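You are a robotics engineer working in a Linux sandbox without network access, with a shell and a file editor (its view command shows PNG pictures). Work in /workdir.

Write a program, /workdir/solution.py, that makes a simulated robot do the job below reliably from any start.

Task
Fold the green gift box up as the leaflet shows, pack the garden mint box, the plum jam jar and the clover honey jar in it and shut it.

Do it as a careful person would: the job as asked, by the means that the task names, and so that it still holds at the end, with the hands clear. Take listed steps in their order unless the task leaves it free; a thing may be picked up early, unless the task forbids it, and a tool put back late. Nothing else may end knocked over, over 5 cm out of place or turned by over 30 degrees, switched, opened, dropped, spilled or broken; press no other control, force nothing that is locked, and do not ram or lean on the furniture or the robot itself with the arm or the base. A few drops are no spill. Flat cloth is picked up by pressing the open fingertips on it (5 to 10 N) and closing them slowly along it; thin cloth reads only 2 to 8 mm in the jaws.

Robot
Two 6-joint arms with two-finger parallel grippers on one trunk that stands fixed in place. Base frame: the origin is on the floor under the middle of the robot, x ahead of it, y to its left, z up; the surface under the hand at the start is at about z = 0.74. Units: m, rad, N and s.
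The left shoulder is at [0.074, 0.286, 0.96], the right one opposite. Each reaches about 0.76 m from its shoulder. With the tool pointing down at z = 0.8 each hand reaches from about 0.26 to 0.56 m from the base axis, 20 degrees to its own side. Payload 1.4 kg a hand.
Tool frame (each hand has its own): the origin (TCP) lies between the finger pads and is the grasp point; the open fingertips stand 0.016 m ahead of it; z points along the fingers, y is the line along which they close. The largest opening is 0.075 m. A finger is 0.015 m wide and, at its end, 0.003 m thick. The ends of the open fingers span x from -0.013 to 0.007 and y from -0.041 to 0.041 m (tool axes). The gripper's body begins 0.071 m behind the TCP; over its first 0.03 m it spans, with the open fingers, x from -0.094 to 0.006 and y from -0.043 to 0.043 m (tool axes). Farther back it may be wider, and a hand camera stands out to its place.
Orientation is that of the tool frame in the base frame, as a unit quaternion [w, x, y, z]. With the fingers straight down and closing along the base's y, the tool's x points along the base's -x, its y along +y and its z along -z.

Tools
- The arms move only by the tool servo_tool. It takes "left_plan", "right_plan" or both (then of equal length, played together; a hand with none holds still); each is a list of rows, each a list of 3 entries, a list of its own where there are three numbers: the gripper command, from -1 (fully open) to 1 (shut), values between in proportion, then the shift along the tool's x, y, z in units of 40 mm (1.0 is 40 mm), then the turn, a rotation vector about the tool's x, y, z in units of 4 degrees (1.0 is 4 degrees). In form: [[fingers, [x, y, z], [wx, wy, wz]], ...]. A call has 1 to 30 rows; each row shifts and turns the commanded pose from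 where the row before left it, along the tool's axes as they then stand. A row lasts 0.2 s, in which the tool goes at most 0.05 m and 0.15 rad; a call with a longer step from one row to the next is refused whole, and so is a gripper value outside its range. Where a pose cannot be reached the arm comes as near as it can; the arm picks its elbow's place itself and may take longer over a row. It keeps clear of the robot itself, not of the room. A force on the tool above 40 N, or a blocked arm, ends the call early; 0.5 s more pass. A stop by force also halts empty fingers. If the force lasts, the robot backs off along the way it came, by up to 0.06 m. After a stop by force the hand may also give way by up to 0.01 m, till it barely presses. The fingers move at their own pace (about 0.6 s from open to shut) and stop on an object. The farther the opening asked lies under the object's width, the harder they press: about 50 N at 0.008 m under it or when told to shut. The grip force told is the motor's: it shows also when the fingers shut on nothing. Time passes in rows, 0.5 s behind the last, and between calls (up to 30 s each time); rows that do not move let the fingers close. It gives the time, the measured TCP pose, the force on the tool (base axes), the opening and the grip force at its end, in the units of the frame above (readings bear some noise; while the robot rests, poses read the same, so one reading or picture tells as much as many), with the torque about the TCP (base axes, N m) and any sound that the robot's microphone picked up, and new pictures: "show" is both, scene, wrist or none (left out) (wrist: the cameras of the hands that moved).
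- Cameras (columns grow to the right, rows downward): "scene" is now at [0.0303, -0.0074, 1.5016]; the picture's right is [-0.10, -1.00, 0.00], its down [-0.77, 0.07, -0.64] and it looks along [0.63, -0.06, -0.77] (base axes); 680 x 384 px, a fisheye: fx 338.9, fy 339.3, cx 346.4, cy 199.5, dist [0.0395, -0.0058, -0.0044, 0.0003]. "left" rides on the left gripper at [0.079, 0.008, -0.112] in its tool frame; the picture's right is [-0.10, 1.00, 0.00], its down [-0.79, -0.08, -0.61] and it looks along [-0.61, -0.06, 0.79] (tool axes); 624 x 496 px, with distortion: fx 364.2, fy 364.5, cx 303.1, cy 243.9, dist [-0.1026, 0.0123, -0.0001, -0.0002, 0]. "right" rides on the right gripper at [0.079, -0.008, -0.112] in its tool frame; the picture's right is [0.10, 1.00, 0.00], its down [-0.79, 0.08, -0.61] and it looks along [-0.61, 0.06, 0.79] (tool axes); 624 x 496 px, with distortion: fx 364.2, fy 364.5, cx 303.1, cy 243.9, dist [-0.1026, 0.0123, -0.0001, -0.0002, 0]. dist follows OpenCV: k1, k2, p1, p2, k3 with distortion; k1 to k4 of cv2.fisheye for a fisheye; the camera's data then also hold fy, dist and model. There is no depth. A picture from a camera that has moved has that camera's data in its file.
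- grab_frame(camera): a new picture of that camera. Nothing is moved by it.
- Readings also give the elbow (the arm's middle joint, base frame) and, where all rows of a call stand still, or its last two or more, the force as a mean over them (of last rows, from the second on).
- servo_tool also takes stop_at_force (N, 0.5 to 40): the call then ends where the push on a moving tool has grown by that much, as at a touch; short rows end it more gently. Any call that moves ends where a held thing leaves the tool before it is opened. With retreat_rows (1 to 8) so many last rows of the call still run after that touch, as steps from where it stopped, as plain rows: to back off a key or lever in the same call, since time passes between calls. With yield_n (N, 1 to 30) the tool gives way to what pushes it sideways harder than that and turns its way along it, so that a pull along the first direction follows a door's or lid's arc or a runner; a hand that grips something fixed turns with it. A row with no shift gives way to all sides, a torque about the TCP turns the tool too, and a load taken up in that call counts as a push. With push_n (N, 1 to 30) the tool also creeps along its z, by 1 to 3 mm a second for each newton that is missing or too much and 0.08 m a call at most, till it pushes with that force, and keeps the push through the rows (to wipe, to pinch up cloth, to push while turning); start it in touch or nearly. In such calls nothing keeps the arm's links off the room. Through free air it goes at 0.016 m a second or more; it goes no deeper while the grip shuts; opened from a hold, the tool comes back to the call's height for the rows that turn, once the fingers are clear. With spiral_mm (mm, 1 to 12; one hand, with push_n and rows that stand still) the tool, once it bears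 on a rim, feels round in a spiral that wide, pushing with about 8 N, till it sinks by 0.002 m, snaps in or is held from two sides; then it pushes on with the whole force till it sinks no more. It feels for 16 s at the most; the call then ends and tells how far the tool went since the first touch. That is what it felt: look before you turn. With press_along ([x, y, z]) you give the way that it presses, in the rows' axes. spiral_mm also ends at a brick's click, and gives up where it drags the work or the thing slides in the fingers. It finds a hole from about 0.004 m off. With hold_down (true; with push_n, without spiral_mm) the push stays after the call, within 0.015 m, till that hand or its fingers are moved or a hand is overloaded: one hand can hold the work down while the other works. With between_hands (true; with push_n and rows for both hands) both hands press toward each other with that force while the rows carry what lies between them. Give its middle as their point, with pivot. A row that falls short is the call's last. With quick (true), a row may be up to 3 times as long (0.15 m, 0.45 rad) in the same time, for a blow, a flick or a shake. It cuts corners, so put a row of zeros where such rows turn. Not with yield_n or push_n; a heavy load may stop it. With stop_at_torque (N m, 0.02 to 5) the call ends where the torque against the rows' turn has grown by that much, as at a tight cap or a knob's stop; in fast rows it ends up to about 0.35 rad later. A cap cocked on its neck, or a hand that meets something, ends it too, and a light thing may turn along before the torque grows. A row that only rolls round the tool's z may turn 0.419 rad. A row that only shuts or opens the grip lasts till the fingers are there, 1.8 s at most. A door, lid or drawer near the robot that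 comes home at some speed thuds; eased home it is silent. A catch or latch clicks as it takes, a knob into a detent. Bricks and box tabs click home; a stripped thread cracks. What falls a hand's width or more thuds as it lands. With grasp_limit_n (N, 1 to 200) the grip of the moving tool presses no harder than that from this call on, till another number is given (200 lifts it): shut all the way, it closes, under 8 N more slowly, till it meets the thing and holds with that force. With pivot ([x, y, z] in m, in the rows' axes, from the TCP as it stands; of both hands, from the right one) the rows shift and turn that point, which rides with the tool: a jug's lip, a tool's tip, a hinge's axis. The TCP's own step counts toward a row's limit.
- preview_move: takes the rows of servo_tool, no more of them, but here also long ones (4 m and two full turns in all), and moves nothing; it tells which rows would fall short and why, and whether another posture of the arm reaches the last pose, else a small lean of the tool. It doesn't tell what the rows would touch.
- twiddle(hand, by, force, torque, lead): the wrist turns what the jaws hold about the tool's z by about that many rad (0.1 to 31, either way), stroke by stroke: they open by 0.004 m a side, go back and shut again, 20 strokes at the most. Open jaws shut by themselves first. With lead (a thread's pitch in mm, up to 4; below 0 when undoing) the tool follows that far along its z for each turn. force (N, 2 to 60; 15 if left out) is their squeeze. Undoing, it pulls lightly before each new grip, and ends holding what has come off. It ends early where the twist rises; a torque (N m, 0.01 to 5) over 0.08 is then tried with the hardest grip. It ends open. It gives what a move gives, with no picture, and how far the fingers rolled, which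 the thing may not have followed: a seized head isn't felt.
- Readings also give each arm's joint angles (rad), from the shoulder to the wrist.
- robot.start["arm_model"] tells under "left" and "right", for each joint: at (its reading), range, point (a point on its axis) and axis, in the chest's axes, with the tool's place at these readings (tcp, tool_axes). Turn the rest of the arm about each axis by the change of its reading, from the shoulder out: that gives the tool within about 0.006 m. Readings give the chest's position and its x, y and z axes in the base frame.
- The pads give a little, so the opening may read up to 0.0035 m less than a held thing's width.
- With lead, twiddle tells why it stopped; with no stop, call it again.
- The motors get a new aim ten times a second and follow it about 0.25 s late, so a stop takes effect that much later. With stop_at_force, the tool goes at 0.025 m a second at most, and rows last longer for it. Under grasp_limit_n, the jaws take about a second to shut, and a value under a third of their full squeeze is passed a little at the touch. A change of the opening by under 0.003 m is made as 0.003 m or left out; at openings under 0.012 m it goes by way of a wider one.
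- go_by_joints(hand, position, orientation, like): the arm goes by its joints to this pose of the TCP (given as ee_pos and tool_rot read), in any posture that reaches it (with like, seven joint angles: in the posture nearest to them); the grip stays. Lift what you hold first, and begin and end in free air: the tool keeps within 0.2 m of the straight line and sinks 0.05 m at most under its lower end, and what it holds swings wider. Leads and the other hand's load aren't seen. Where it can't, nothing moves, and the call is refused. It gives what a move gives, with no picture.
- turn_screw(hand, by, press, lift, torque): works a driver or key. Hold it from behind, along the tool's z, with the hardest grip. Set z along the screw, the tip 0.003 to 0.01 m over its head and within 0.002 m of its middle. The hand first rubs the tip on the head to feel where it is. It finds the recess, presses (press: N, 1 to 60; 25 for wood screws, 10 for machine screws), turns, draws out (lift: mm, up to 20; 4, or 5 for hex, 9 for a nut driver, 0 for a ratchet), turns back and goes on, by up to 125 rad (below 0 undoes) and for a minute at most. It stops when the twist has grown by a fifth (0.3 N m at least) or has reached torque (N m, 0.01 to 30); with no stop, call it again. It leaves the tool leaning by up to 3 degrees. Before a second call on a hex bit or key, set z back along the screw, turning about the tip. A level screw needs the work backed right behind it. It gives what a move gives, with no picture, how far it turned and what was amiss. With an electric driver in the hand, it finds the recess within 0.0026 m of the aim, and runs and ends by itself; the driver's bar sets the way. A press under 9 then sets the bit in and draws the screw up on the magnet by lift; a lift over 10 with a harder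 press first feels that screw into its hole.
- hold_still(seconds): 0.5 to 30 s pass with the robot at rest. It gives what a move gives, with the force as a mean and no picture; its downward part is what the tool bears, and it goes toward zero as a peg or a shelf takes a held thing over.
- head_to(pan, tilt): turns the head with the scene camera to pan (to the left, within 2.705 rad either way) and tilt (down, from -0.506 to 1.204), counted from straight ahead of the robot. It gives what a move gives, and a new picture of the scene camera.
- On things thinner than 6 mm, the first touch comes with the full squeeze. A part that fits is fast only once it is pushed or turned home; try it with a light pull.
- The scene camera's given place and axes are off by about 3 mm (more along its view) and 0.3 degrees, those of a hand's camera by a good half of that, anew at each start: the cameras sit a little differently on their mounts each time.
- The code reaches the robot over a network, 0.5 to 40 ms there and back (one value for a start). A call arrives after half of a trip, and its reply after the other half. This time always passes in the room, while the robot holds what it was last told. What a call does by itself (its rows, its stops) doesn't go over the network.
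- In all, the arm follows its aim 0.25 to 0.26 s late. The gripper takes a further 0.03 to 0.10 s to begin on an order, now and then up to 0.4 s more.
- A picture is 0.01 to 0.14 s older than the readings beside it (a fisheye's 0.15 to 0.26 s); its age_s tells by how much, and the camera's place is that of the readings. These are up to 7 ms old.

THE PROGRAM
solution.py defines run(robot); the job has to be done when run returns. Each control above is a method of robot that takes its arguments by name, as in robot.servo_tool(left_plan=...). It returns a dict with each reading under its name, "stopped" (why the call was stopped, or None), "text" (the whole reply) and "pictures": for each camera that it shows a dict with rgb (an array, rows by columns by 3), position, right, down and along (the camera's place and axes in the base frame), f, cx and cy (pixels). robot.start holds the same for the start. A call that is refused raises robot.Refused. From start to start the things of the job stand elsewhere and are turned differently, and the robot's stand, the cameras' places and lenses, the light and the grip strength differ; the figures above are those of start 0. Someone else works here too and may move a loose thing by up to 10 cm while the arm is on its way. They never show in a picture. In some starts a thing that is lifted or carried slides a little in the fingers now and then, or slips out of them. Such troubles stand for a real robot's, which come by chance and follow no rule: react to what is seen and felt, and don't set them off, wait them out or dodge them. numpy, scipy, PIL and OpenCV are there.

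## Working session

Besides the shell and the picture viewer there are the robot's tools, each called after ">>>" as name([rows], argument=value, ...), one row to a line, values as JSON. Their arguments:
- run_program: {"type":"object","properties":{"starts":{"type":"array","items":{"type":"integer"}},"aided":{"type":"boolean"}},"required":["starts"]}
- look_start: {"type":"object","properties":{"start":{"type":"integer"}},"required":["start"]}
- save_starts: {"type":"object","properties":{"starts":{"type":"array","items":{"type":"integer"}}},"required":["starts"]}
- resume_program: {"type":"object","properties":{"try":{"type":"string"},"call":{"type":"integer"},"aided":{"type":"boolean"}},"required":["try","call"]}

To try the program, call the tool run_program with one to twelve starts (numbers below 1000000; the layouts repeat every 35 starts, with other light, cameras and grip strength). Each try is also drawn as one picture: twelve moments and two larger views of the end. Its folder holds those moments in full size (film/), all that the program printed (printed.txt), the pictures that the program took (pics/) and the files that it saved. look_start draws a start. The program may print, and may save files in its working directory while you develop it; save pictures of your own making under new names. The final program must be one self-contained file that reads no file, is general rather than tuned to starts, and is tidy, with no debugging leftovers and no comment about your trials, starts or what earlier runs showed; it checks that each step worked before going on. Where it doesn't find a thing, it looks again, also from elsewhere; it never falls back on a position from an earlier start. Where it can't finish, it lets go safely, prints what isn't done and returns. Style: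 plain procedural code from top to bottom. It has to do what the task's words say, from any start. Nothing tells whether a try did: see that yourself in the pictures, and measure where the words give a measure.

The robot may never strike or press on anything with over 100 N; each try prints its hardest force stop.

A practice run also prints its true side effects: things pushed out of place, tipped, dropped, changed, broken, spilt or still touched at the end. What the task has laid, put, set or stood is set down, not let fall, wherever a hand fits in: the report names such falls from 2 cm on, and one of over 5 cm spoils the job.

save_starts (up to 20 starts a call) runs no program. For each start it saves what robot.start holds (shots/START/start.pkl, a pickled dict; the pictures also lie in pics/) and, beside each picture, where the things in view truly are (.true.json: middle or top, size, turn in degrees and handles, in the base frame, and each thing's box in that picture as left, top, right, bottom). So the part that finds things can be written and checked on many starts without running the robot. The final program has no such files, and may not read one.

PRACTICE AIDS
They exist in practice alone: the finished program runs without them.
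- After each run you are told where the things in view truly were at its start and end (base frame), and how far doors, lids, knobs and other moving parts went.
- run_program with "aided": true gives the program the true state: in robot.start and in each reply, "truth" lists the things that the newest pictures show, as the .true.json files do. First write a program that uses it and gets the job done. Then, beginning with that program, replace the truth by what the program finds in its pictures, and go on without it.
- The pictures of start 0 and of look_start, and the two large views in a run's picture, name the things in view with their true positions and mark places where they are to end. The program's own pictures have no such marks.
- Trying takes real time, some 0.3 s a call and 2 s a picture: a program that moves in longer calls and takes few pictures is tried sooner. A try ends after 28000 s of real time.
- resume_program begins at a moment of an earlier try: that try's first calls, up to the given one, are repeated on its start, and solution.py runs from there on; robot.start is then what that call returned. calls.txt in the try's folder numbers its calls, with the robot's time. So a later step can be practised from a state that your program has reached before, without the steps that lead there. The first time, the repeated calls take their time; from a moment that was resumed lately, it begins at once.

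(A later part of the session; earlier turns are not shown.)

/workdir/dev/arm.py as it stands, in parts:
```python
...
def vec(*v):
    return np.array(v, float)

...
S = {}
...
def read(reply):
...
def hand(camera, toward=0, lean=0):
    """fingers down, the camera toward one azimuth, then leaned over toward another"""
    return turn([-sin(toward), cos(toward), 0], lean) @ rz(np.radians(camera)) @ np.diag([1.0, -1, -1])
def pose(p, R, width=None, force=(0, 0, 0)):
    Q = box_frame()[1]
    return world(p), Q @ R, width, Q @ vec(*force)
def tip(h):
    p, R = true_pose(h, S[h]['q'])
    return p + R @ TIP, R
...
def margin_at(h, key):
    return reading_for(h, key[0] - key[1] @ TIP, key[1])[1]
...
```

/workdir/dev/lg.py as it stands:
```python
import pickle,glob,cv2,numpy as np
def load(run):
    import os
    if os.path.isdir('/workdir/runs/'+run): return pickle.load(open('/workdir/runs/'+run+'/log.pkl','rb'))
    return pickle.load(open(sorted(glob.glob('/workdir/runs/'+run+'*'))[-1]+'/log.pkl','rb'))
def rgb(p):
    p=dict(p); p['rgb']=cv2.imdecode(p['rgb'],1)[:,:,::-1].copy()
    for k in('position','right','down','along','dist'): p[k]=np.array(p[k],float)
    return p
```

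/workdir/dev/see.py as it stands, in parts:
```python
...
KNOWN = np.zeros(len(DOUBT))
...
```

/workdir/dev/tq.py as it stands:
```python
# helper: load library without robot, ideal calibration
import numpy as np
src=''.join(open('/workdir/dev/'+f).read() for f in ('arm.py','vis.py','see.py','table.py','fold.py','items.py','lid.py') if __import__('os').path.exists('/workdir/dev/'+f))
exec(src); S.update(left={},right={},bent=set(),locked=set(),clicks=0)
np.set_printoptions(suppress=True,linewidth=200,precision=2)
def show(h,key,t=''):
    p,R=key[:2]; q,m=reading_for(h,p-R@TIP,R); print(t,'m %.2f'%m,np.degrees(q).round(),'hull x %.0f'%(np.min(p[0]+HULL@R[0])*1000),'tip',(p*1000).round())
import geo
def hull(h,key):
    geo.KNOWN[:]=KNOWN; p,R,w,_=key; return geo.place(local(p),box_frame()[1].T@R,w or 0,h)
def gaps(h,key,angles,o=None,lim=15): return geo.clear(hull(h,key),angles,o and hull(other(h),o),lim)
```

>>> run_program(starts=[22,28,1], aided=true)

```text
start 22: the program ran to its end; ended at 963 s after 809 calls; force stops 2, the hardest at 56 N; side effects: gift tray was pushed out of place; picture: runs/086_start22/film.png
truly, at the start (base frame, m): green gift box middle [0.391, 0.318, 0.741], turned -124.0 degrees; garden mint box middle [0.277, -0.127, 0.758], turned 128.0 degrees; green gift box inside top [0.394, 0.316, 0.743], turned -124.0 degrees; plum jam jar middle [0.409, -0.026, 0.764], turned 128.0 degrees; clover honey jar middle [0.343, -0.076, 0.764], turned 128.0 degrees; preserves tray middle [0.341, -0.078, 0.745], turned 128.0 degrees; green gift box front wall middle [0.316, 0.368, 0.741], turned to 0.0 degrees (shut 90.0, open 0.0); green gift box right front ear middle [0.249, 0.268, 0.741], turned to -0.0 degrees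 (shut 90.0, open 0.0); green gift box right outer wall middle [0.318, 0.21, 0.741], turned to -0.0 degrees (shut 90.0, open 0.0); green gift box right inner wall middle [0.279, 0.153, 0.741], turned to 0.0 degrees (shut 90.0, open 0.0); green gift box right wall top middle [0.298, 0.181, 0.741], turned to 0.0 degrees (shut 90.0, open 0.0); green gift box back wall middle [0.466, 0.267, 0.741], turned to -0.0 degrees (shut 90.0, open 0.0); green gift box right back ear middle [0.397, 0.167, 0.741], turned to 0.0 degrees (shut 90.0, open 0.0); green gift box left front ear middle [0.385, 0.468, 0.741], turned to -0.0 degrees (shut 90.0, open 0.0); green gift box left outer wall middle [0.464, 0.425, 0.741], turned to -0.0 degrees (shut 90.0, open 0.0); green gift box right lid wing middle [0.478, 0.125, 0.741], turned to 0.0 degrees (shut 90.0, open 0.0)
truly, at the end (base frame, m): green gift box middle [0.389, 0.114, 0.741], turned -81.0 degrees; garden mint box middle [0.281, -0.367, 0.758], turned 128.0 degrees; green gift box inside top [0.393, 0.115, 0.743], turned -81.0 degrees; plum jam jar middle [0.412, -0.266, 0.764], turned 127.0 degrees; clover honey jar middle [0.346, -0.316, 0.764], turned 127.0 degrees; preserves tray middle [0.345, -0.318, 0.745], turned 128.0 degrees; green gift box left lid wing middle [0.434, 0.233, 0.863], turned to -3.2 degrees (shut 90.0, open 0.0); green gift box left wall top middle [0.374, 0.208, 0.805], turned to 89.4 degrees (shut 90.0, open 0.0); green gift box left front ear middle [0.342, 0.203, 0.772], turned to 89.5 degrees (shut 90.0, open 0.0); green gift box left inner wall middle [0.375, 0.204, 0.774], turned to 89.9 degrees (shut 90.0, open 0.0); green gift box left back ear middle [0.407, 0.213, 0.772], turned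 to 89.5 degrees (shut 90.0, open 0.0); green gift box tuck flap middle [0.452, 0.124, 0.947], turned to -1.2 degrees (shut 90.0, open 0.0); green gift box lid middle [0.449, 0.123, 0.862], turned to -0.8 degrees (shut 90.0, open 0.0); green gift box right wall top middle [0.403, 0.02, 0.805], turned to 87.5 degrees (shut 90.0, open 0.0); green gift box right inner wall middle [0.403, 0.024, 0.774], turned to 91.8 degrees (shut 90.0, open 0.0); green gift box front wall middle [0.33, 0.105, 0.773], turned to 89.4 degrees (shut 90.0, open 0.0)
truly, parts that move: green gift box front wall turns from 90 (shut) to 0 (open) degrees: 0 at the start, 0 to 145.8 on the way, 89.4 at the end; green gift box right front ear turns from 90 (shut) to 0 (open) degrees: -0 at the start, -25.5 to 154.7 on the way, 89.5 at the end; green gift box right outer wall turns from 90 (shut) to 0 (open) degrees: -0 at the start, -0 to 90.4 on the way, 89.6 at the end; green gift box right inner wall turns from 90 (shut) to 0 (open) degrees: 0 at the start, 0 to 139.3 on the way, 91.8 at the end; green gift box right wall top turns from 90 (shut) to 0 (open) degrees: 0 at the start, -0.8 to 90.4 on the way, 87.5 at the end; green gift box back wall turns from 90 (shut) to 0 (open) degrees: -0 at the start, -0.2 to 91.2 on the way, 89.3 at the end; green gift box right back ear turns from 90 (shut) to 0 (open) degrees: 0 at the start, 0 to 149.4 on the way, 89.5 at the end; green gift box left front ear turns from 90 (shut) to 0 (open) degrees: -0 at the start, -25.5 to 155.1 on the way, 89.5 at the end
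RuntimeError: a move was cut short

start 28: the program ran to its end; ended at 1379 s after 1119 calls; force stops 0; side effects: none; picture: runs/086_start28/film.png
truly, at the start (base frame, m): green gift box middle [0.466, 0.299, 0.741], turned -109.0 degrees; garden mint box middle [0.408, -0.206, 0.758], turned 167.0 degrees; green gift box inside top [0.47, 0.298, 0.743], turned -109.0 degrees; plum jam jar middle [0.446, -0.044, 0.764], turned 167.0 degrees; clover honey jar middle [0.427, -0.125, 0.764], turned 167.0 degrees; green gift box right front ear middle [0.342, 0.214, 0.741], turned to -0.0 degrees (shut 90.0, open 0.0); green gift box right inner wall middle [0.401, 0.111, 0.741], turned to 0.0 degrees (shut 90.0, open 0.0); green gift box right wall top middle [0.412, 0.143, 0.741], turned to 0.0 degrees (shut 90.0, open 0.0); green gift box right outer wall middle [0.424, 0.176, 0.741], turned to -0.0 degrees (shut 90.0, open 0.0); green gift box front wall middle [0.381, 0.329, 0.741], turned to 0.0 degrees (shut 90.0, open 0.0); green gift box right back ear middle [0.511, 0.156, 0.741], turned to 0.0 degrees (shut 90.0, open 0.0); green gift box back wall middle [0.552, 0.27, 0.741], turned to -0.0 degrees (shut 90.0, open 0.0); green gift box left front ear middle [0.421, 0.443, 0.741], turned to -0.0 degrees (shut 90.0, open 0.0); green gift box right lid wing middle [0.6, 0.136, 0.741], turned to 0.0 degrees (shut 90.0, open 0.0); preserves tray middle [0.427, -0.127, 0.745], turned 167.0 degrees; green gift box left outer wall middle [0.508, 0.422, 0.741], turned to -0.0 degrees (shut 90.0, open 0.0)
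truly, at the end (base frame, m): green gift box middle [0.415, 0.172, 0.741], turned -87.0 degrees; garden mint box middle [0.419, 0.129, 0.756], turned -177.0 degrees; clover honey jar middle [0.402, 0.21, 0.762], turned 178.0 degrees; green gift box left wall top middle [0.41, 0.267, 0.805], turned to 87.7 degrees (shut 90.0, open 0.0); green gift box left outer wall middle [0.409, 0.271, 0.773], turned to 89.6 degrees (shut 90.0, open 0.0); green gift box left lid wing middle [0.411, 0.26, 0.779], turned to 89.1 degrees (shut 90.0, open 0.0); green gift box left inner wall middle [0.41, 0.264, 0.774], turned to 91.6 degrees (shut 90.0, open 0.0); green gift box lid middle [0.415, 0.172, 0.802], turned to 91.1 degrees (shut 90.0, open 0.0); green gift box front wall middle [0.356, 0.169, 0.773], turned to 89.2 degrees (shut 90.0, open 0.0); green gift box tuck flap middle [0.359, 0.169, 0.772], turned to 88.5 degrees (shut 90.0, open 0.0); preserves tray middle [0.409, -0.139, 0.745], turned 167.0 degrees; green gift box right wall top middle [0.42, 0.077, 0.805], turned to 85.4 degrees (shut 90.0, open 0.0); green gift box right inner wall middle [0.42, 0.081, 0.774], turned to 94.0 degrees (shut 90.0, open 0.0)
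truly, parts that move: green gift box right front ear turns from 90 (shut) to 0 (open) degrees: -0 at the start, -29.7 to 155.1 on the way, 89.5 at the end; green gift box right inner wall turns from 90 (shut) to 0 (open) degrees: 0 at the start, 0 to 139.4 on the way, 94 at the end; green gift box right wall top turns from 90 (shut) to 0 (open) degrees: 0 at the start, -0.7 to 89 on the way, 85.4 at the end; green gift box right outer wall turns from 90 (shut) to 0 (open) degrees: -0 at the start, -0 to 90.4 on the way, 89.6 at the end; green gift box front wall turns from 90 (shut) to 0 (open) degrees: 0 at the start, 0 to 147.6 on the way, 89.2 at the end; green gift box right back ear turns from 90 (shut) to 0 (open) degrees: 0 at the start, 0 to 149.3 on the way, 89.5 at the end; green gift box back wall turns from 90 (shut) to 0 (open) degrees: -0 at the start, -1.3 to 91.2 on the way, 91.2 at the end; green gift box left front ear turns from 90 (shut) to 0 (open) degrees: -0 at the start, -29.7 to 154.6 on the way, 89.5 at the end

start 1: the program ran to its end; ended at 954 s after 863 calls; force stops 1, the hardest at 53 N; side effects: none; picture: runs/086_start1/film.png
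truly, at the start (base frame, m): green gift box middle [0.317, 0.13, 0.741], turned -52.0 degrees; garden mint box middle [0.27, -0.373, 0.758], turned 156.0 degrees; green gift box inside top [0.32, 0.132, 0.743], turned -52.0 degrees; plum jam jar middle [0.336, -0.221, 0.764], turned 156.0 degrees; clover honey jar middle [0.303, -0.297, 0.764], turned 156.0 degrees; preserves tray middle [0.302, -0.298, 0.745], turned 156.0 degrees; green gift box front wall middle [0.246, 0.074, 0.741], turned to 0.0 degrees (shut 90.0, open 0.0); green gift box right front ear middle [0.321, -0.021, 0.741], turned to -0.0 degrees (shut 90.0, open 0.0); green gift box right outer wall middle [0.397, 0.028, 0.741], turned to -0.0 degrees (shut 90.0, open 0.0); green gift box right wall top middle [0.419, 0.0, 0.741], turned to 0.0 degrees (shut 90.0, open 0.0); green gift box left front ear middle [0.172, 0.17, 0.741], turned to -0.0 degrees (shut 90.0, open 0.0); green gift box right inner wall middle [0.44, -0.027, 0.741], turned to 0.0 degrees (shut 90.0, open 0.0); green gift box back wall middle [0.388, 0.186, 0.741], turned to -0.0 degrees (shut 90.0, open 0.0); green gift box right back ear middle [0.462, 0.09, 0.741], turned to 0.0 degrees (shut 90.0, open 0.0); green gift box left outer wall middle [0.236, 0.232, 0.741], turned to -0.0 degrees (shut 90.0, open 0.0); green gift box left wall top middle [0.215, 0.259, 0.741], turned to -0.0 degrees (shut 90.0, open 0.0)
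truly, at the end (base frame, m): green gift box middle [0.39, 0.119, 0.741], turned -82.0 degrees; garden mint box middle [0.27, -0.373, 0.758], turned 156.0 degrees; green gift box inside top [0.394, 0.12, 0.743], turned -82.0 degrees; plum jam jar middle [0.338, -0.221, 0.764], turned 157.0 degrees; clover honey jar middle [0.303, -0.297, 0.764], turned 156.0 degrees; preserves tray middle [0.302, -0.298, 0.745], turned 156.0 degrees; green gift box left lid wing middle [0.436, 0.237, 0.863], turned to -3.2 degrees (shut 90.0, open 0.0); green gift box left wall top middle [0.376, 0.213, 0.805], turned to 90.0 degrees (shut 90.0, open 0.0); green gift box left front ear middle [0.343, 0.208, 0.772], turned to 89.5 degrees (shut 90.0, open 0.0); green gift box left inner wall middle [0.376, 0.209, 0.774], turned to 89.4 degrees (shut 90.0, open 0.0); green gift box left back ear middle [0.409, 0.218, 0.772], turned to 89.5 degrees (shut 90.0, open 0.0); green gift box tuck flap middle [0.453, 0.128, 0.947], turned to -1.1 degrees (shut 90.0, open 0.0); green gift box lid middle [0.45, 0.128, 0.862], turned to -0.9 degrees (shut 90.0, open 0.0); green gift box right wall top middle [0.403, 0.025, 0.805], turned to 88.2 degrees (shut 90.0, open 0.0); green gift box front wall middle [0.331, 0.11, 0.773], turned to 89.3 degrees (shut 90.0, open 0.0); green gift box back wall middle [0.448, 0.128, 0.773], turned to 89.3 degrees (shut 90.0, open 0.0)
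truly, parts that move: green gift box front wall turns from 90 (shut) to 0 (open) degrees: 0 at the start, 0 to 147.2 on the way, 89.3 at the end; green gift box right front ear turns from 90 (shut) to 0 (open) degrees: -0 at the start, -28.5 to 156 on the way, 89.5 at the end; green gift box right outer wall turns from 90 (shut) to 0 (open) degrees: -0 at the start, -0 to 90.4 on the way, 89.6 at the end; green gift box right wall top turns from 90 (shut) to 0 (open) degrees: 0 at the start, -0.8 to 89.6 on the way, 88.2 at the end; green gift box left front ear turns from 90 (shut) to 0 (open) degrees: -0 at the start, -28.5 to 154.9 on the way, 89.5 at the end; green gift box right inner wall turns from 90 (shut) to 0 (open) degrees: 0 at the start, 0 to 139.6 on the way, 91.1 at the end; green gift box back wall turns from 90 (shut) to 0 (open) degrees: -0 at the start, -0 to 91.3 on the way, 89.3 at the end; green gift box right back ear turns from 90 (shut) to 0 (open) degrees: 0 at the start, 0 to 149 on the way, 89.5 at the end
RuntimeError: a move was cut short
```

```bash
cd /workdir/dev && for s in 22 1; do echo == $s; awk '/MARK left/{f=1} f' ../runs/086_start$s/out.txt | cut -c1-190 | head -40; done; grep -E "^item|Trying|STOP" ../runs/086_start28/out.txt | cut -c1-160; grep -E "Trying|STOP" ../runs/086_start{1,22}/out.txt | cut -c1-200
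```

```text
== 22
MARK left 723
L #726 pack:1 395 119 -81 err 6 5 -0 296/3  | F=89 rfe=90 ro=90 ri=92 rt=88 B=89 rbe=90 lfe=90 lo=90 lt=89 li=90 lbe=90 lw=-3
item #731 garde s 0.14 ('err', array([ 1., -1.]), -8) true [0.281, -0.367, 0.758] 0
item #735 garde r 0.21 ('err', array([4., 0.]), 0) true [0.281, -0.367, 0.758] 0
L #736 pack:4 395 119 -81 err 6 5 -0 294/3  | F=89 rfe=90 ro=90 ri=92 rt=88 B=89 rbe=90 lfe=90 lo=90 lt=89 li=90 lbe=90 lw=-3
! #738 take_to_box:4 right hand out of reach, approached as far as the arm can: row 5 (row 5: the arm would meet the robot's body; short by 0.003 m and 0.017 rad)
Trying again, as a move was cut short
   m #740 persist:11  l [-357.2  -10.4  222.8] err [-2. -9.  3.] F [-1.  2. -0.] w 75.1 0.0
   m #742 ease_off:3  r [ 468.  -179.6   59.8] err [0. 2. 1.] F [ 1. -0.  1.] w 69.1 0.2
   m #744 withdraw:4  r [ 468.  -179.6   59.8] err [0. 2. 1.] F [ 0. -1.  1.] w 75.1 0.0
   m #746 withdraw:9  r [ 454.9 -183.4   84.8] err [ 1. -3. -4.] F [ 0.  0. -2.] w 75.1 0.0
   m #748 withdraw:9  r [ 440.6 -180.   104.7] err [ 0. -2. -4.] F [ 1.  1. -2.] w 75.1 0.1
   m #750 withdraw:9  r [ 441.3 -179.9  145. ] err [ 1. -2. -5.] F [ 1.  0. -1.] w 75.1 0.0
L #754 persist:18 393 119 -82 err 4 5 -1 292/3,66/7  | F=89 rfe=90 ro=90 ri=92 rt=88 B=89 rbe=90 lfe=90 lo=90 lt=89 li=90 lbe=90 lw=-3
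L #755 pack:1 395 119 -81 err 6 5 -0 291/3  | F=89 rfe=90 ro=90 ri=92 rt=88 B=89 rbe=90 lfe=90 lo=90 lt=89 li=90 lbe=90 lw=-3
item #760 garde s 0.14 ('err', array([ 2., -1.]), -4) true [0.281, -0.367, 0.758] 0
item #764 garde r 0.23 ('err', array([4., 0.]), 0) true [0.281, -0.367, 0.758] 0
L #765 pack:4 395 119 -81 err 6 5 -0 299/5  | F=89 rfe=90 ro=90 ri=92 rt=88 B=89 rbe=90 lfe=90 lo=90 lt=89 li=90 lbe=90 lw=-3
   m #767 take_to_box:4  r [ 459.4 -193.7   49.8] err [-10. -14.  -7.] F [ 2.  1. 25.] w 69.1 0.0
   m #767 take_to_box:5 settled r [ 459.4 -193.7   49.8] err [-10. -14.  -7.] F [ 2.  1. 25.] w 69.1 0.0
! #770 take_to_box:6 STOP stopped in row 3 (right hand): the force on the tool passed its limit at 55 N (the readings are from after the
Trying again, as a move was cut short
   m #772 persist:11  l [-357.   -11.5  222.8] err [ -2. -10.   3.] F [-0.  1.  1.] w 75.1 0.0
   m #774 ease_off:3  r [ 450.4 -189.9   41.2] err [-0.  0.  0.] F [1. 2. 2.] w 69.1 0.1
   m #776 withdraw:4  r [ 450.4 -189.9   41.2] err [-0.  0.  0.] F [1. 2. 2.] w 75.1 0.0
   m #778 withdraw:9  r [ 440.3 -194.3   71.9] err [ 1. -6. -0.] F [ 1. -1. -2.] w 75.1 0.1
   m #780 withdraw:9  r [ 431.3 -192.6   93.3] err [ 2. -6. -1.] F [ 1. -0. -3.] w 75.1 0.0
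   m #782 withdraw:9  r [ 431.9 -193.7  150. ] err [ 3. -7. -0.] F [-0.  1. -2.] w 75.1 0.0
L #786 persist:18 393 119 -82 err 4 5 -1 297/4,77/6  | F=89 rfe=90 ro=90 ri=92 rt=88 B=89 rbe=90 lfe=90 lo=90 lt=89 li=90 lbe=90 lw=-3
L #787 pack:1 395 119 -81 err 6 5 -0 299/4  | F=89 rfe=90 ro=90 ri=92 rt=88 B=89 rbe=90 lfe=90 lo=90 lt=89 li=90 lbe=90 lw=-3
item #792 garde s 0.14 ('err', array([ 1., -1.]), -8) true [0.281, -0.367, 0.758] 0
item #796 garde r 0.17 ('err', array([ 3., 43.]), 116) true [0.281, -0.367, 0.758] 0
item #799 garde r 0.20 ('err', array([1., 6.]), -2) true [0.281, -0.367, 0.758] 0
item #802 garde r 0.21 ('err', array([ 3., -2.]), 0) true [0.281, -0.367, 0.758] 0
L #803 pack:4 395 119 -81 err 6 5 -0 299/3  | F=89 rfe=90 ro=90 ri=92 rt=88 B=89 rbe=90 lfe=90 lo=90 lt=89 li=90 lbe=90 lw=-3
   m #805 take_to_box:4  r [ 462.  -195.5   52.5] err [ -5. -16.  -5.] F [ 2.  1. 19.] w 69.1 0.0
   m #807 take_to_box:5 settled r [ 459.8 -192.7   52.6] err [ -7. -14.  -4.] F [ 2. -1. 25.] w 69.1 0.1
! #809 take_to_box:6 STOP stopped in row 3 (right hand): the force on the tool passed its limit at 56 N (the readings are from after the
Traceback (most recent call last):
  File "solution.py", line 1564, in run
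== 1
MARK left 772
L #775 pack:1 394 119 -81 err 4 0 1 298/4  | F=89 rfe=90 ro=90 rt=88 lfe=90 ri=91 B=89 rbe=90 lo=90 lt=90 lw=-3 lbe=90 li=89
item #780 garde s 0.17 ('err', array([ 2., -3.]), -2) true [0.27, -0.373, 0.758] 0
item #784 garde r 0.11 ('err', array([36., 94.]), 100) true [0.27, -0.373, 0.758] 0
item #787 garde r 0.15 ('err', array([ 62., 198.]), 74) true [0.27, -0.373, 0.758] 0
item #790 garde r 0.13 ('err', array([ 50., 186.]), -156) true [0.27, -0.373, 0.758] 0
L #791 pack:4 394 119 -81 err 4 0 1 296/4  | F=89 rfe=90 ro=90 rt=88 lfe=90 ri=91 B=89 rbe=90 lo=90 lt=90 lw=-3 lbe=90 li=89
   m #793 take_to_box:4  r [ 288.7 -107.2   57.4] err [ 1. -1.  0.] F [0. 1. 1.] w 71.6 0.1
   m #795 take_to_box:5 settled r [ 288.  -105.3   56.9] err [ 0.  1. -0.] F [-0.  1.  1.] w 71.6 0.2
! #797 take_to_box:6 STOP stopped in row 5 (right hand): the force on the tool passed its limit at 53 N (the readings are from after the
Trying again, as a move was cut short
   m #799 persist:11  l [-355.7    0.9  223.9] err [-1.  3.  4.] F [-0.  0. -1.] w 74.9 0.1
   m #801 ease_off:3  r [ 289.5 -104.3   45.4] err [-0.  1.  0.] F [-1. -1.  1.] w 71.6 0.1
   m #803 withdraw:4  r [ 288.9 -104.8   45.5] err [-1.  0.  1.] F [-1.  0. -0.] w 74.6 0.1
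   m #805 withdraw:9  r [ 290.6 -108.6   73.5] err [ 1. -4. -0.] F [-0. -1. -1.] w 74.6 0.0
   m #807 withdraw:9  r [ 288.6 -107.5   93.6] err [ 0. -3.  1.] F [ 0.  0. -1.] w 74.6 0.1
   m #809 withdraw:9  r [ 290.5 -108.6  148.9] err [ 2. -4. -1.] F [-0. -0. -2.] w 74.6 0.0
L #813 persist:18 393 119 -82 err 3 0 0 287/6,82/7  | F=89 rfe=90 ro=90 rt=88 lfe=90 ri=91 B=89 rbe=90 lo=90 lt=90 lw=-3 lbe=90 li=89
L #814 pack:1 394 119 -82 err 4 0 0 292/4  | F=89 rfe=90 ro=90 rt=88 lfe=90 ri=91 B=89 rbe=90 lo=90 lt=90 lw=-3 lbe=90 li=89
item #819 garde s 0.17 ('err', array([ 2., -3.]), -2) true [0.27, -0.373, 0.758] 0
item #823 garde r 0.12 ('err', array([26., 94.]), 132) true [0.27, -0.373, 0.758] 0
item #826 garde r 0.11 ('err', array([-30.,  15.]), -164) true [0.27, -0.373, 0.758] 0
! #829 look_closely:4 right hand out of reach, approached as far as the arm can: row 9 (row 9: the arm would meet the robot's body; short by 0.009 m and 0.105 rad)
Trying again, as a move was cut short
   m #831 persist:11  l [-359.1   -4.3  228.9] err [-4. -2.  9.] F [-1.  2.  0.] w 74.9 0.1
   m #833 ease_off:3  r [ 438.7 -234.1  133.9] err [-1. -0. -0.] F [1. 2. 0.] w 74.6 0.1
   m #835 withdraw:4  r [ 438.7 -234.1  133.9] err [-1. -0. -0.] F [1. 1. 0.] w 74.6 0.1
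   m #837 withdraw:9  r [ 437.7 -235.   167.5] err [-1. -1. -2.] F [ 0. -0. -2.] w 74.6 0.0
   m #839 withdraw:9  r [ 438.1 -234.8  191.9] err [ 0. -1. -2.] F [-0.  1. -1.] w 74.6 0.0
   m #841 withdraw:9  r [ 437.3 -236.4  191.9] err [-1. -3. -2.] F [ 1.  0. -2.] w 74.6 0.0
L #845 persist:18 392 119 -82 err 2 0 0 288/4,81/8  | F=89 rfe=90 ro=90 rt=88 lfe=90 ri=91 B=89 rbe=90 lo=90 lt=90 lw=-3 lbe=90 li=89
L #846 pack:1 394 119 -82 err 4 0 0 288/3  | F=89 rfe=90 ro=90 rt=88 lfe=90 ri=91 B=89 rbe=90 lo=90 lt=90 lw=-3 lbe=90 li=89
item #851 garde s 0.17 ('err', array([ 2., -3.]), -2) true [0.27, -0.373, 0.758] 0
item #855 garde r 0.16 ('err', array([4., 1.]), -2) true [0.27, -0.373, 0.758] 0
L #856 pack:4 394 119 -82 err 4 0 0 300/4  | F=89 rfe=90 ro=90 rt=88 lfe=90 ri=91 B=89 rbe=90 lo=90 lt=90 lw=-3 lbe=90 li=89
! #863 take_to_box:4 right hand out of reach, approached as far as the arm can: row 5 (row 5: the arm would meet the robot's body; short by 0.026 m and 0.052 rad)
Traceback (most recent call last):
  File "solution.py", line 1564, in run
    f(); mark(name)
    ~^^
! #345 pinch:29 STOP stopped in row 2 (right hand): the held thing left the tool; the commanded pose is now the measured one
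Trying again, as the front wall does not stay up
item #752 garde s 0.17 ('err', array([-2., -2.]), -9) true [0.415, -0.422, 0.758] 0
item #755 garde r 0.20 ('err', array([-6., -6.]), -3) true [0.415, -0.422, 0.758] 0
item #785 garde s 0.14 ('err', array([-8.,  1.]), 2) true [43.  3. 16.] 0
item #791 plum  s 0.34 ('err', array([-3., -1.]), '') true [0.448, -0.26, 0.764] 0
item #794 plum  r 0.52 ('err', array([-2., -4.]), '') true [0.448, -0.26, 0.764] 0
item #823 plum  s 0.41 ('err', array([-6., -0.]), '') true [-11.  35.  22.] 0
item #829 clove s 0.39 ('err', array([-6.,  1.]), '') true [0.431, -0.341, 0.764] 0
item #832 clove r 0.55 ('err', array([-3., -5.]), '') true [0.431, -0.341, 0.764] 0
item #864 clove s 0.72 ('err', array([-6., -2.]), '') true [-37. -13.  22.] 0
Trying again, as a place is out of the right arm's reach
../runs/086_start1/out.txt:! #797 take_to_box:6 STOP stopped in row 5 (right hand): the force on the tool passed its limit at 53 N (the readings are from after the
../runs/086_start1/out.txt:Trying again, as a move was cut short
../runs/086_start1/out.txt:Trying again, as a move was cut short
../runs/086_start22/out.txt:Trying again, as a move was cut short
../runs/086_start22/out.txt:! #770 take_to_box:6 STOP stopped in row 3 (right hand): the force on the tool passed its limit at 55 N (the readings are from after the
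../runs/086_start22/out.txt:Trying again, as a move was cut short
../runs/086_start22/out.txt:! #809 take_to_box:6 STOP stopped in row 3 (right hand): the force on the tool passed its limit at 56 N (the readings are from after the
```

```bash
cd /workdir/dev && W=260 ./lk 086_start22 765 771; cat lk | head -30; cat hit.py | head -40
```

```text
L #765 pack:4 395 119 -81 err 6 5 -0 299/5 | F=89 rfe=90 ro=90 ri=92 rt=88 B=89 rbe=90 lfe=90 lo=90 lt=89 li=90 lbe=90 lw=-3
! #770 take_to_box:6 STOP stopped in row 3 (right hand): the force on the tool passed its limit at 55 N (the readings are from after the
Trying again, as a move was cut short
#!/bin/sh
# lk RUN n0 n1 [regex]: log lines between two calls
awk -v a=$2 -v b=$3 'match($0,/#[0-9]+/){n=substr($0,RSTART+1,RLENGTH-1)+0} n>=a&&n<=b' /workdir/runs/$1/out.txt | grep -E "${4:-^L|^!|^Try|^  T|^item}" | sed -E 's/  */ /g; s/\[ /[/g; s/ \]/]/g; s/\. / /g; s/\.\]/]/g; s/array//g' | cut -c1-${W:-170}
# hit.py RUN hand n... : clearances of the logged pose from the true box
import sys,re
exec(open('/workdir/dev/tq.py').read())
from lg import load
TN={'front wall':'front','back wall':'back','lid':'lid','tuck flap':'tuck'}
for _s in SIDE: TN.update({_s+' front ear':_s+' front ear',_s+' back ear':_s+' back ear',_s+' outer wall':_s+' outer',_s+' wall top':_s+' top',_s+' inner wall':_s+' inner',_s+' lid wing':_s+' wing'})
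log=load(sys.argv[1]); h=sys.argv[2]; T={}; want=[int(a) for a in sys.argv[3:]]; sc=[]
for n,name,kw,d in log[:max(want)+1]:
    if d['pictures']:
        for t in d.get('truth',[]):
            k=t['name'].replace('green gift box','').strip()
            if k in TN: T[TN[k]]=t['now']
    if 'left_joint angles' in d: last=d
    if n in want:
        KNOWN[:]=d['known']; read(last); geo.KNOWN[:]=KNOWN; p,R=tip(h); G=geo.place(local(p),box_frame()[1].T@R,S[h]['width'],h)
        print(n,d['at'],local(p).round(),geo.clear(G,T,lim=25)); sc.append((dict(T),[G]))
geo.draw(sc,c=(-60*SIDE[h],30,120))
```

View /workdir/runs/086_start22/film.png

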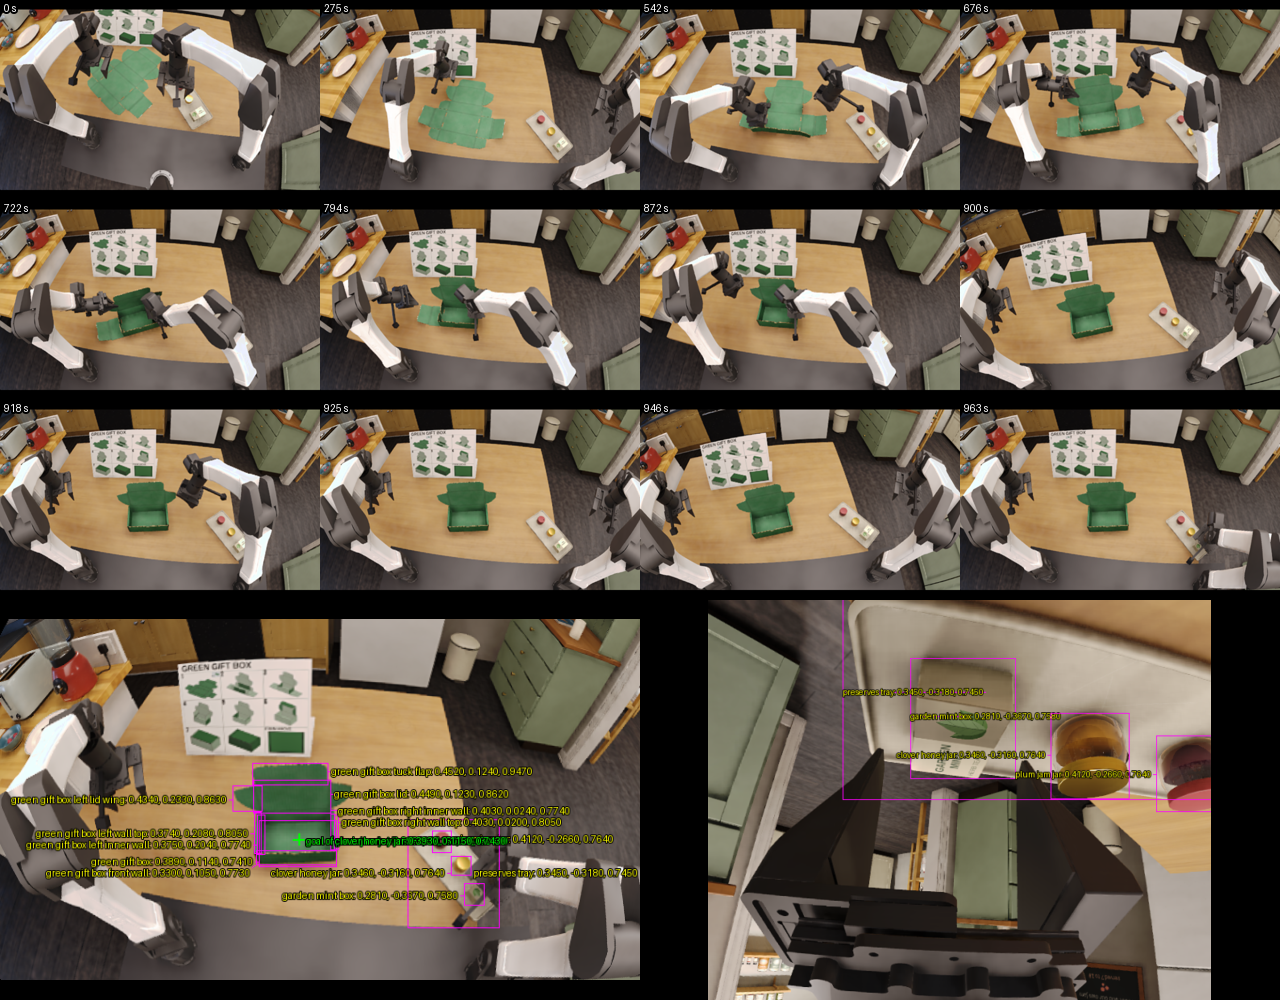

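```bash
cd /workdir/dev && cat lg.py tq.py; cat > t14.py <<'E'
import sys
exec(open('/workdir/dev/tq.py').read())
from lg import load
log=load(sys.argv[1]); 
for n,name,kw,d in log:
    if int(sys.argv[2])<=n<=int(sys.argv[3]):
        if 'right_joint angles' in d and name!='grab_frame':
            KNOWN[:]=d['known']; read(d); p,R=tip('right'); q=S['right']['q']
            print(n,name,d['at'],np.degrees(q).round(),'tip',(p*1000).round(),'cam',((p+R@[.095,0,-.15])*1000).round(),'F',S['right']['force'].round(), d.get('stopped'))
        elif name=='preview_move': print(n,d['text'][:200])
E
python3 t14.py 086_start22 762 771; python3 t14.py 086_start22 736 738
```

```text
import pickle,glob,cv2,numpy as np
def load(run):
    import os
    if os.path.isdir('/workdir/runs/'+run): return pickle.load(open('/workdir/runs/'+run+'/log.pkl','rb'))
    return pickle.load(open(sorted(glob.glob('/workdir/runs/'+run+'*'))[-1]+'/log.pkl','rb'))
def rgb(p):
    p=dict(p); p['rgb']=cv2.imdecode(p['rgb'],1)[:,:,::-1].copy()
    for k in('position','right','down','along','dist'): p[k]=np.array(p[k],float)
    return p
# helper: load library without robot, ideal calibration
import numpy as np
src=''.join(open('/workdir/dev/'+f).read() for f in ('arm.py','vis.py','see.py','table.py','fold.py','items.py','lid.py') if __import__('os').path.exists('/workdir/dev/'+f))
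exec(src); S.update(left={},right={},bent=set(),locked=set(),clicks=0)
np.set_printoptions(suppress=True,linewidth=200,precision=2)
def show(h,key,t=''):
    p,R=key[:2]; q,m=reading_for(h,p-R@TIP,R); print(t,'m %.2f'%m,np.degrees(q).round(),'hull x %.0f'%(np.min(p[0]+HULL@R[0])*1000),'tip',(p*1000).round())
import geo
def hull(h,key):
    geo.KNOWN[:]=KNOWN; p,R,w,_=key; return geo.place(local(p),box_frame()[1].T@R,w or 0,h)
def gaps(h,key,angles,o=None,lim=15): return geo.clear(hull(h,key),angles,o and hull(other(h),o),lim)
762 every row is in reach
763 servo_tool look_closely:4 [-18.  -8. 133.  46.   7.  35.] tip [ 272. -358.  868.] cam [ 205. -257.  999.] F [ 1. -1.  0.] None
766 every row is in reach
767 servo_tool take_to_box:4 [ -7. -10. 160.   6.  22.  36.] tip [ 272. -364.  790.] cam [ 171. -241.  868.] F [ 1. -2. 25.] None
768 right hand would fall short: row 2, 4 (row 2: the arm would meet the robot's body; short by 0.004 m and 0.0 rad; no clear posture reaches the last pose from here; it does with the tool turned by [-0.1
769 every row is in reach
770 servo_tool take_to_box:6 [ -7.  -6. 159.   5.  19.  34.] tip [ 274. -355.  781.] cam [ 171. -242.  869.] F [ 2. -0.  1.] stopped in row 3 (right hand): the force on the tool passed its limit at 55 N (the readings are from after the stop) (hand on the robot's body); the commanded pose is now the measured one
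771 every row is in reach
737 every row is in reach
738 servo_tool take_to_box:4 [ -7. -12. 160.   4.  24.  39.] tip [ 285. -370.  799.] cam [ 186. -241.  868.] F [ 0. -0.  1.] None
```

```bash
cd /workdir/dev && cat > t15.py <<'E'
exec(open('/workdir/dev/tq.py').read())
KNOWN[:3]=0.40,0.12,np.radians(-82)
for az in (0,-25,-50):
    for lean in (-10,0,10,20):
        print(az,lean,[round(margin_at('right',pose((45,0,z),hand(az,az,lean))),2) for z in (16,60,100)])
for foot,yaw in (((0.27,-0.373),156),((0.281,-0.367),128),((0.25,-0.3),180)):
  for lean in (-20,-10,0,10,24):
    R=hand(yaw,yaw,lean); p=vec(*foot,0.757); show('right',(p,R),'%s %d'%(foot,lean))
E
python3 t15.py; sed -n 1,200p chk.py | grep -n -i "pack" 
```

```text
0 -10 [np.float64(-0.83), np.float64(-0.96), np.float64(-1.15)]
0 0 [np.float64(-0.11), np.float64(-0.26), np.float64(-0.47)]
0 10 [np.float64(0.51), np.float64(0.37), np.float64(0.18)]
0 20 [np.float64(0.77), np.float64(0.64), np.float64(0.51)]
-25 -10 [np.float64(-1.35), np.float64(-1.48), np.float64(-1.67)]
-25 0 [np.float64(-0.37), np.float64(-0.52), np.float64(-0.73)]
-25 10 [np.float64(0.56), np.float64(0.41), np.float64(0.19)]
-25 20 [np.float64(0.92), np.float64(0.79), np.float64(0.66)]
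-50 -10 [np.float64(-1.54), np.float64(-1.67), np.float64(-1.86)]
-50 0 [np.float64(-0.47), np.float64(-0.62), np.float64(-0.83)]
-50 10 [np.float64(0.56), np.float64(0.41), np.float64(0.19)]
-50 20 [np.float64(0.97), np.float64(0.85), np.float64(0.72)]
(0.27, -0.373) -20 m 0.69 [-21.  38. 114.  49.  -1.   3.] hull x 219 tip [ 270. -373.  757.]
(0.27, -0.373) -10 m 0.88 [-20.  28. 125.  37.  -1.   4.] hull x 196 tip [ 270. -373.  757.]
(0.27, -0.373) 0 m 0.69 [-20.  19. 135.  25.  -0.   4.] hull x 176 tip [ 270. -373.  757.]
(0.27, -0.373) 10 m 0.51 [-19.  11. 146.  13.   1.   5.] hull x 153 tip [ 270. -373.  757.]
(0.27, -0.373) 24 m 0.25 [-18.   1. 161.  -6.   2.   5.] hull x 128 tip [ 270. -373.  757.]
(0.281, -0.367) -20 m 0.73 [-28.  37. 116.  46.  -8.  23.] hull x 237 tip [ 281. -367.  757.]
(0.281, -0.367) -10 m 0.86 [-25.  28. 125.  36.  -4.  26.] hull x 222 tip [ 281. -367.  757.]
(0.281, -0.367) 0 m 0.70 [-22.  20. 135.  25.  -0.  30.] hull x 208 tip [ 281. -367.  757.]
(0.281, -0.367) 10 m 0.54 [-18.  12. 144.  15.   6.  33.] hull x 193 tip [ 281. -367.  757.]
(0.281, -0.367) 24 m 0.34 [-11.   5. 156.   1.  15.  38.] hull x 176 tip [ 281. -367.  757.]
(0.25, -0.3) -20 m 0.76 [  0.  33. 123.  44.  -0.   0.] hull x 202 tip [ 250. -300.  757.]
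(0.25, -0.3) -10 m 0.73 [  0.  23. 133.  34.  -0.   0.] hull x 177 tip [ 250. -300.  757.]
(0.25, -0.3) 0 m 0.55 [  0.  14. 143.  23.  -0.   0.] hull x 155 tip [ 250. -300.  757.]
(0.25, -0.3) 10 m 0.38 [  0.   5. 153.  12.   0.   0.] hull x 130 tip [ 250. -300.  757.]
(0.25, -0.3) 24 m 0.13 [  0.  -6. 168.  -6.   0.   0.] hull x 102 tip [ 250. -300.  757.]
58:    def find_item(name,*a,packed=False):
60:        if packed: T['now']=None; return G['world']((0,0,0)),0
78:    if 'pack' in args:
84:        G['STAGES']=[G['STAGES'][0],('j',jump),('pack',G['pack_all'])]
```

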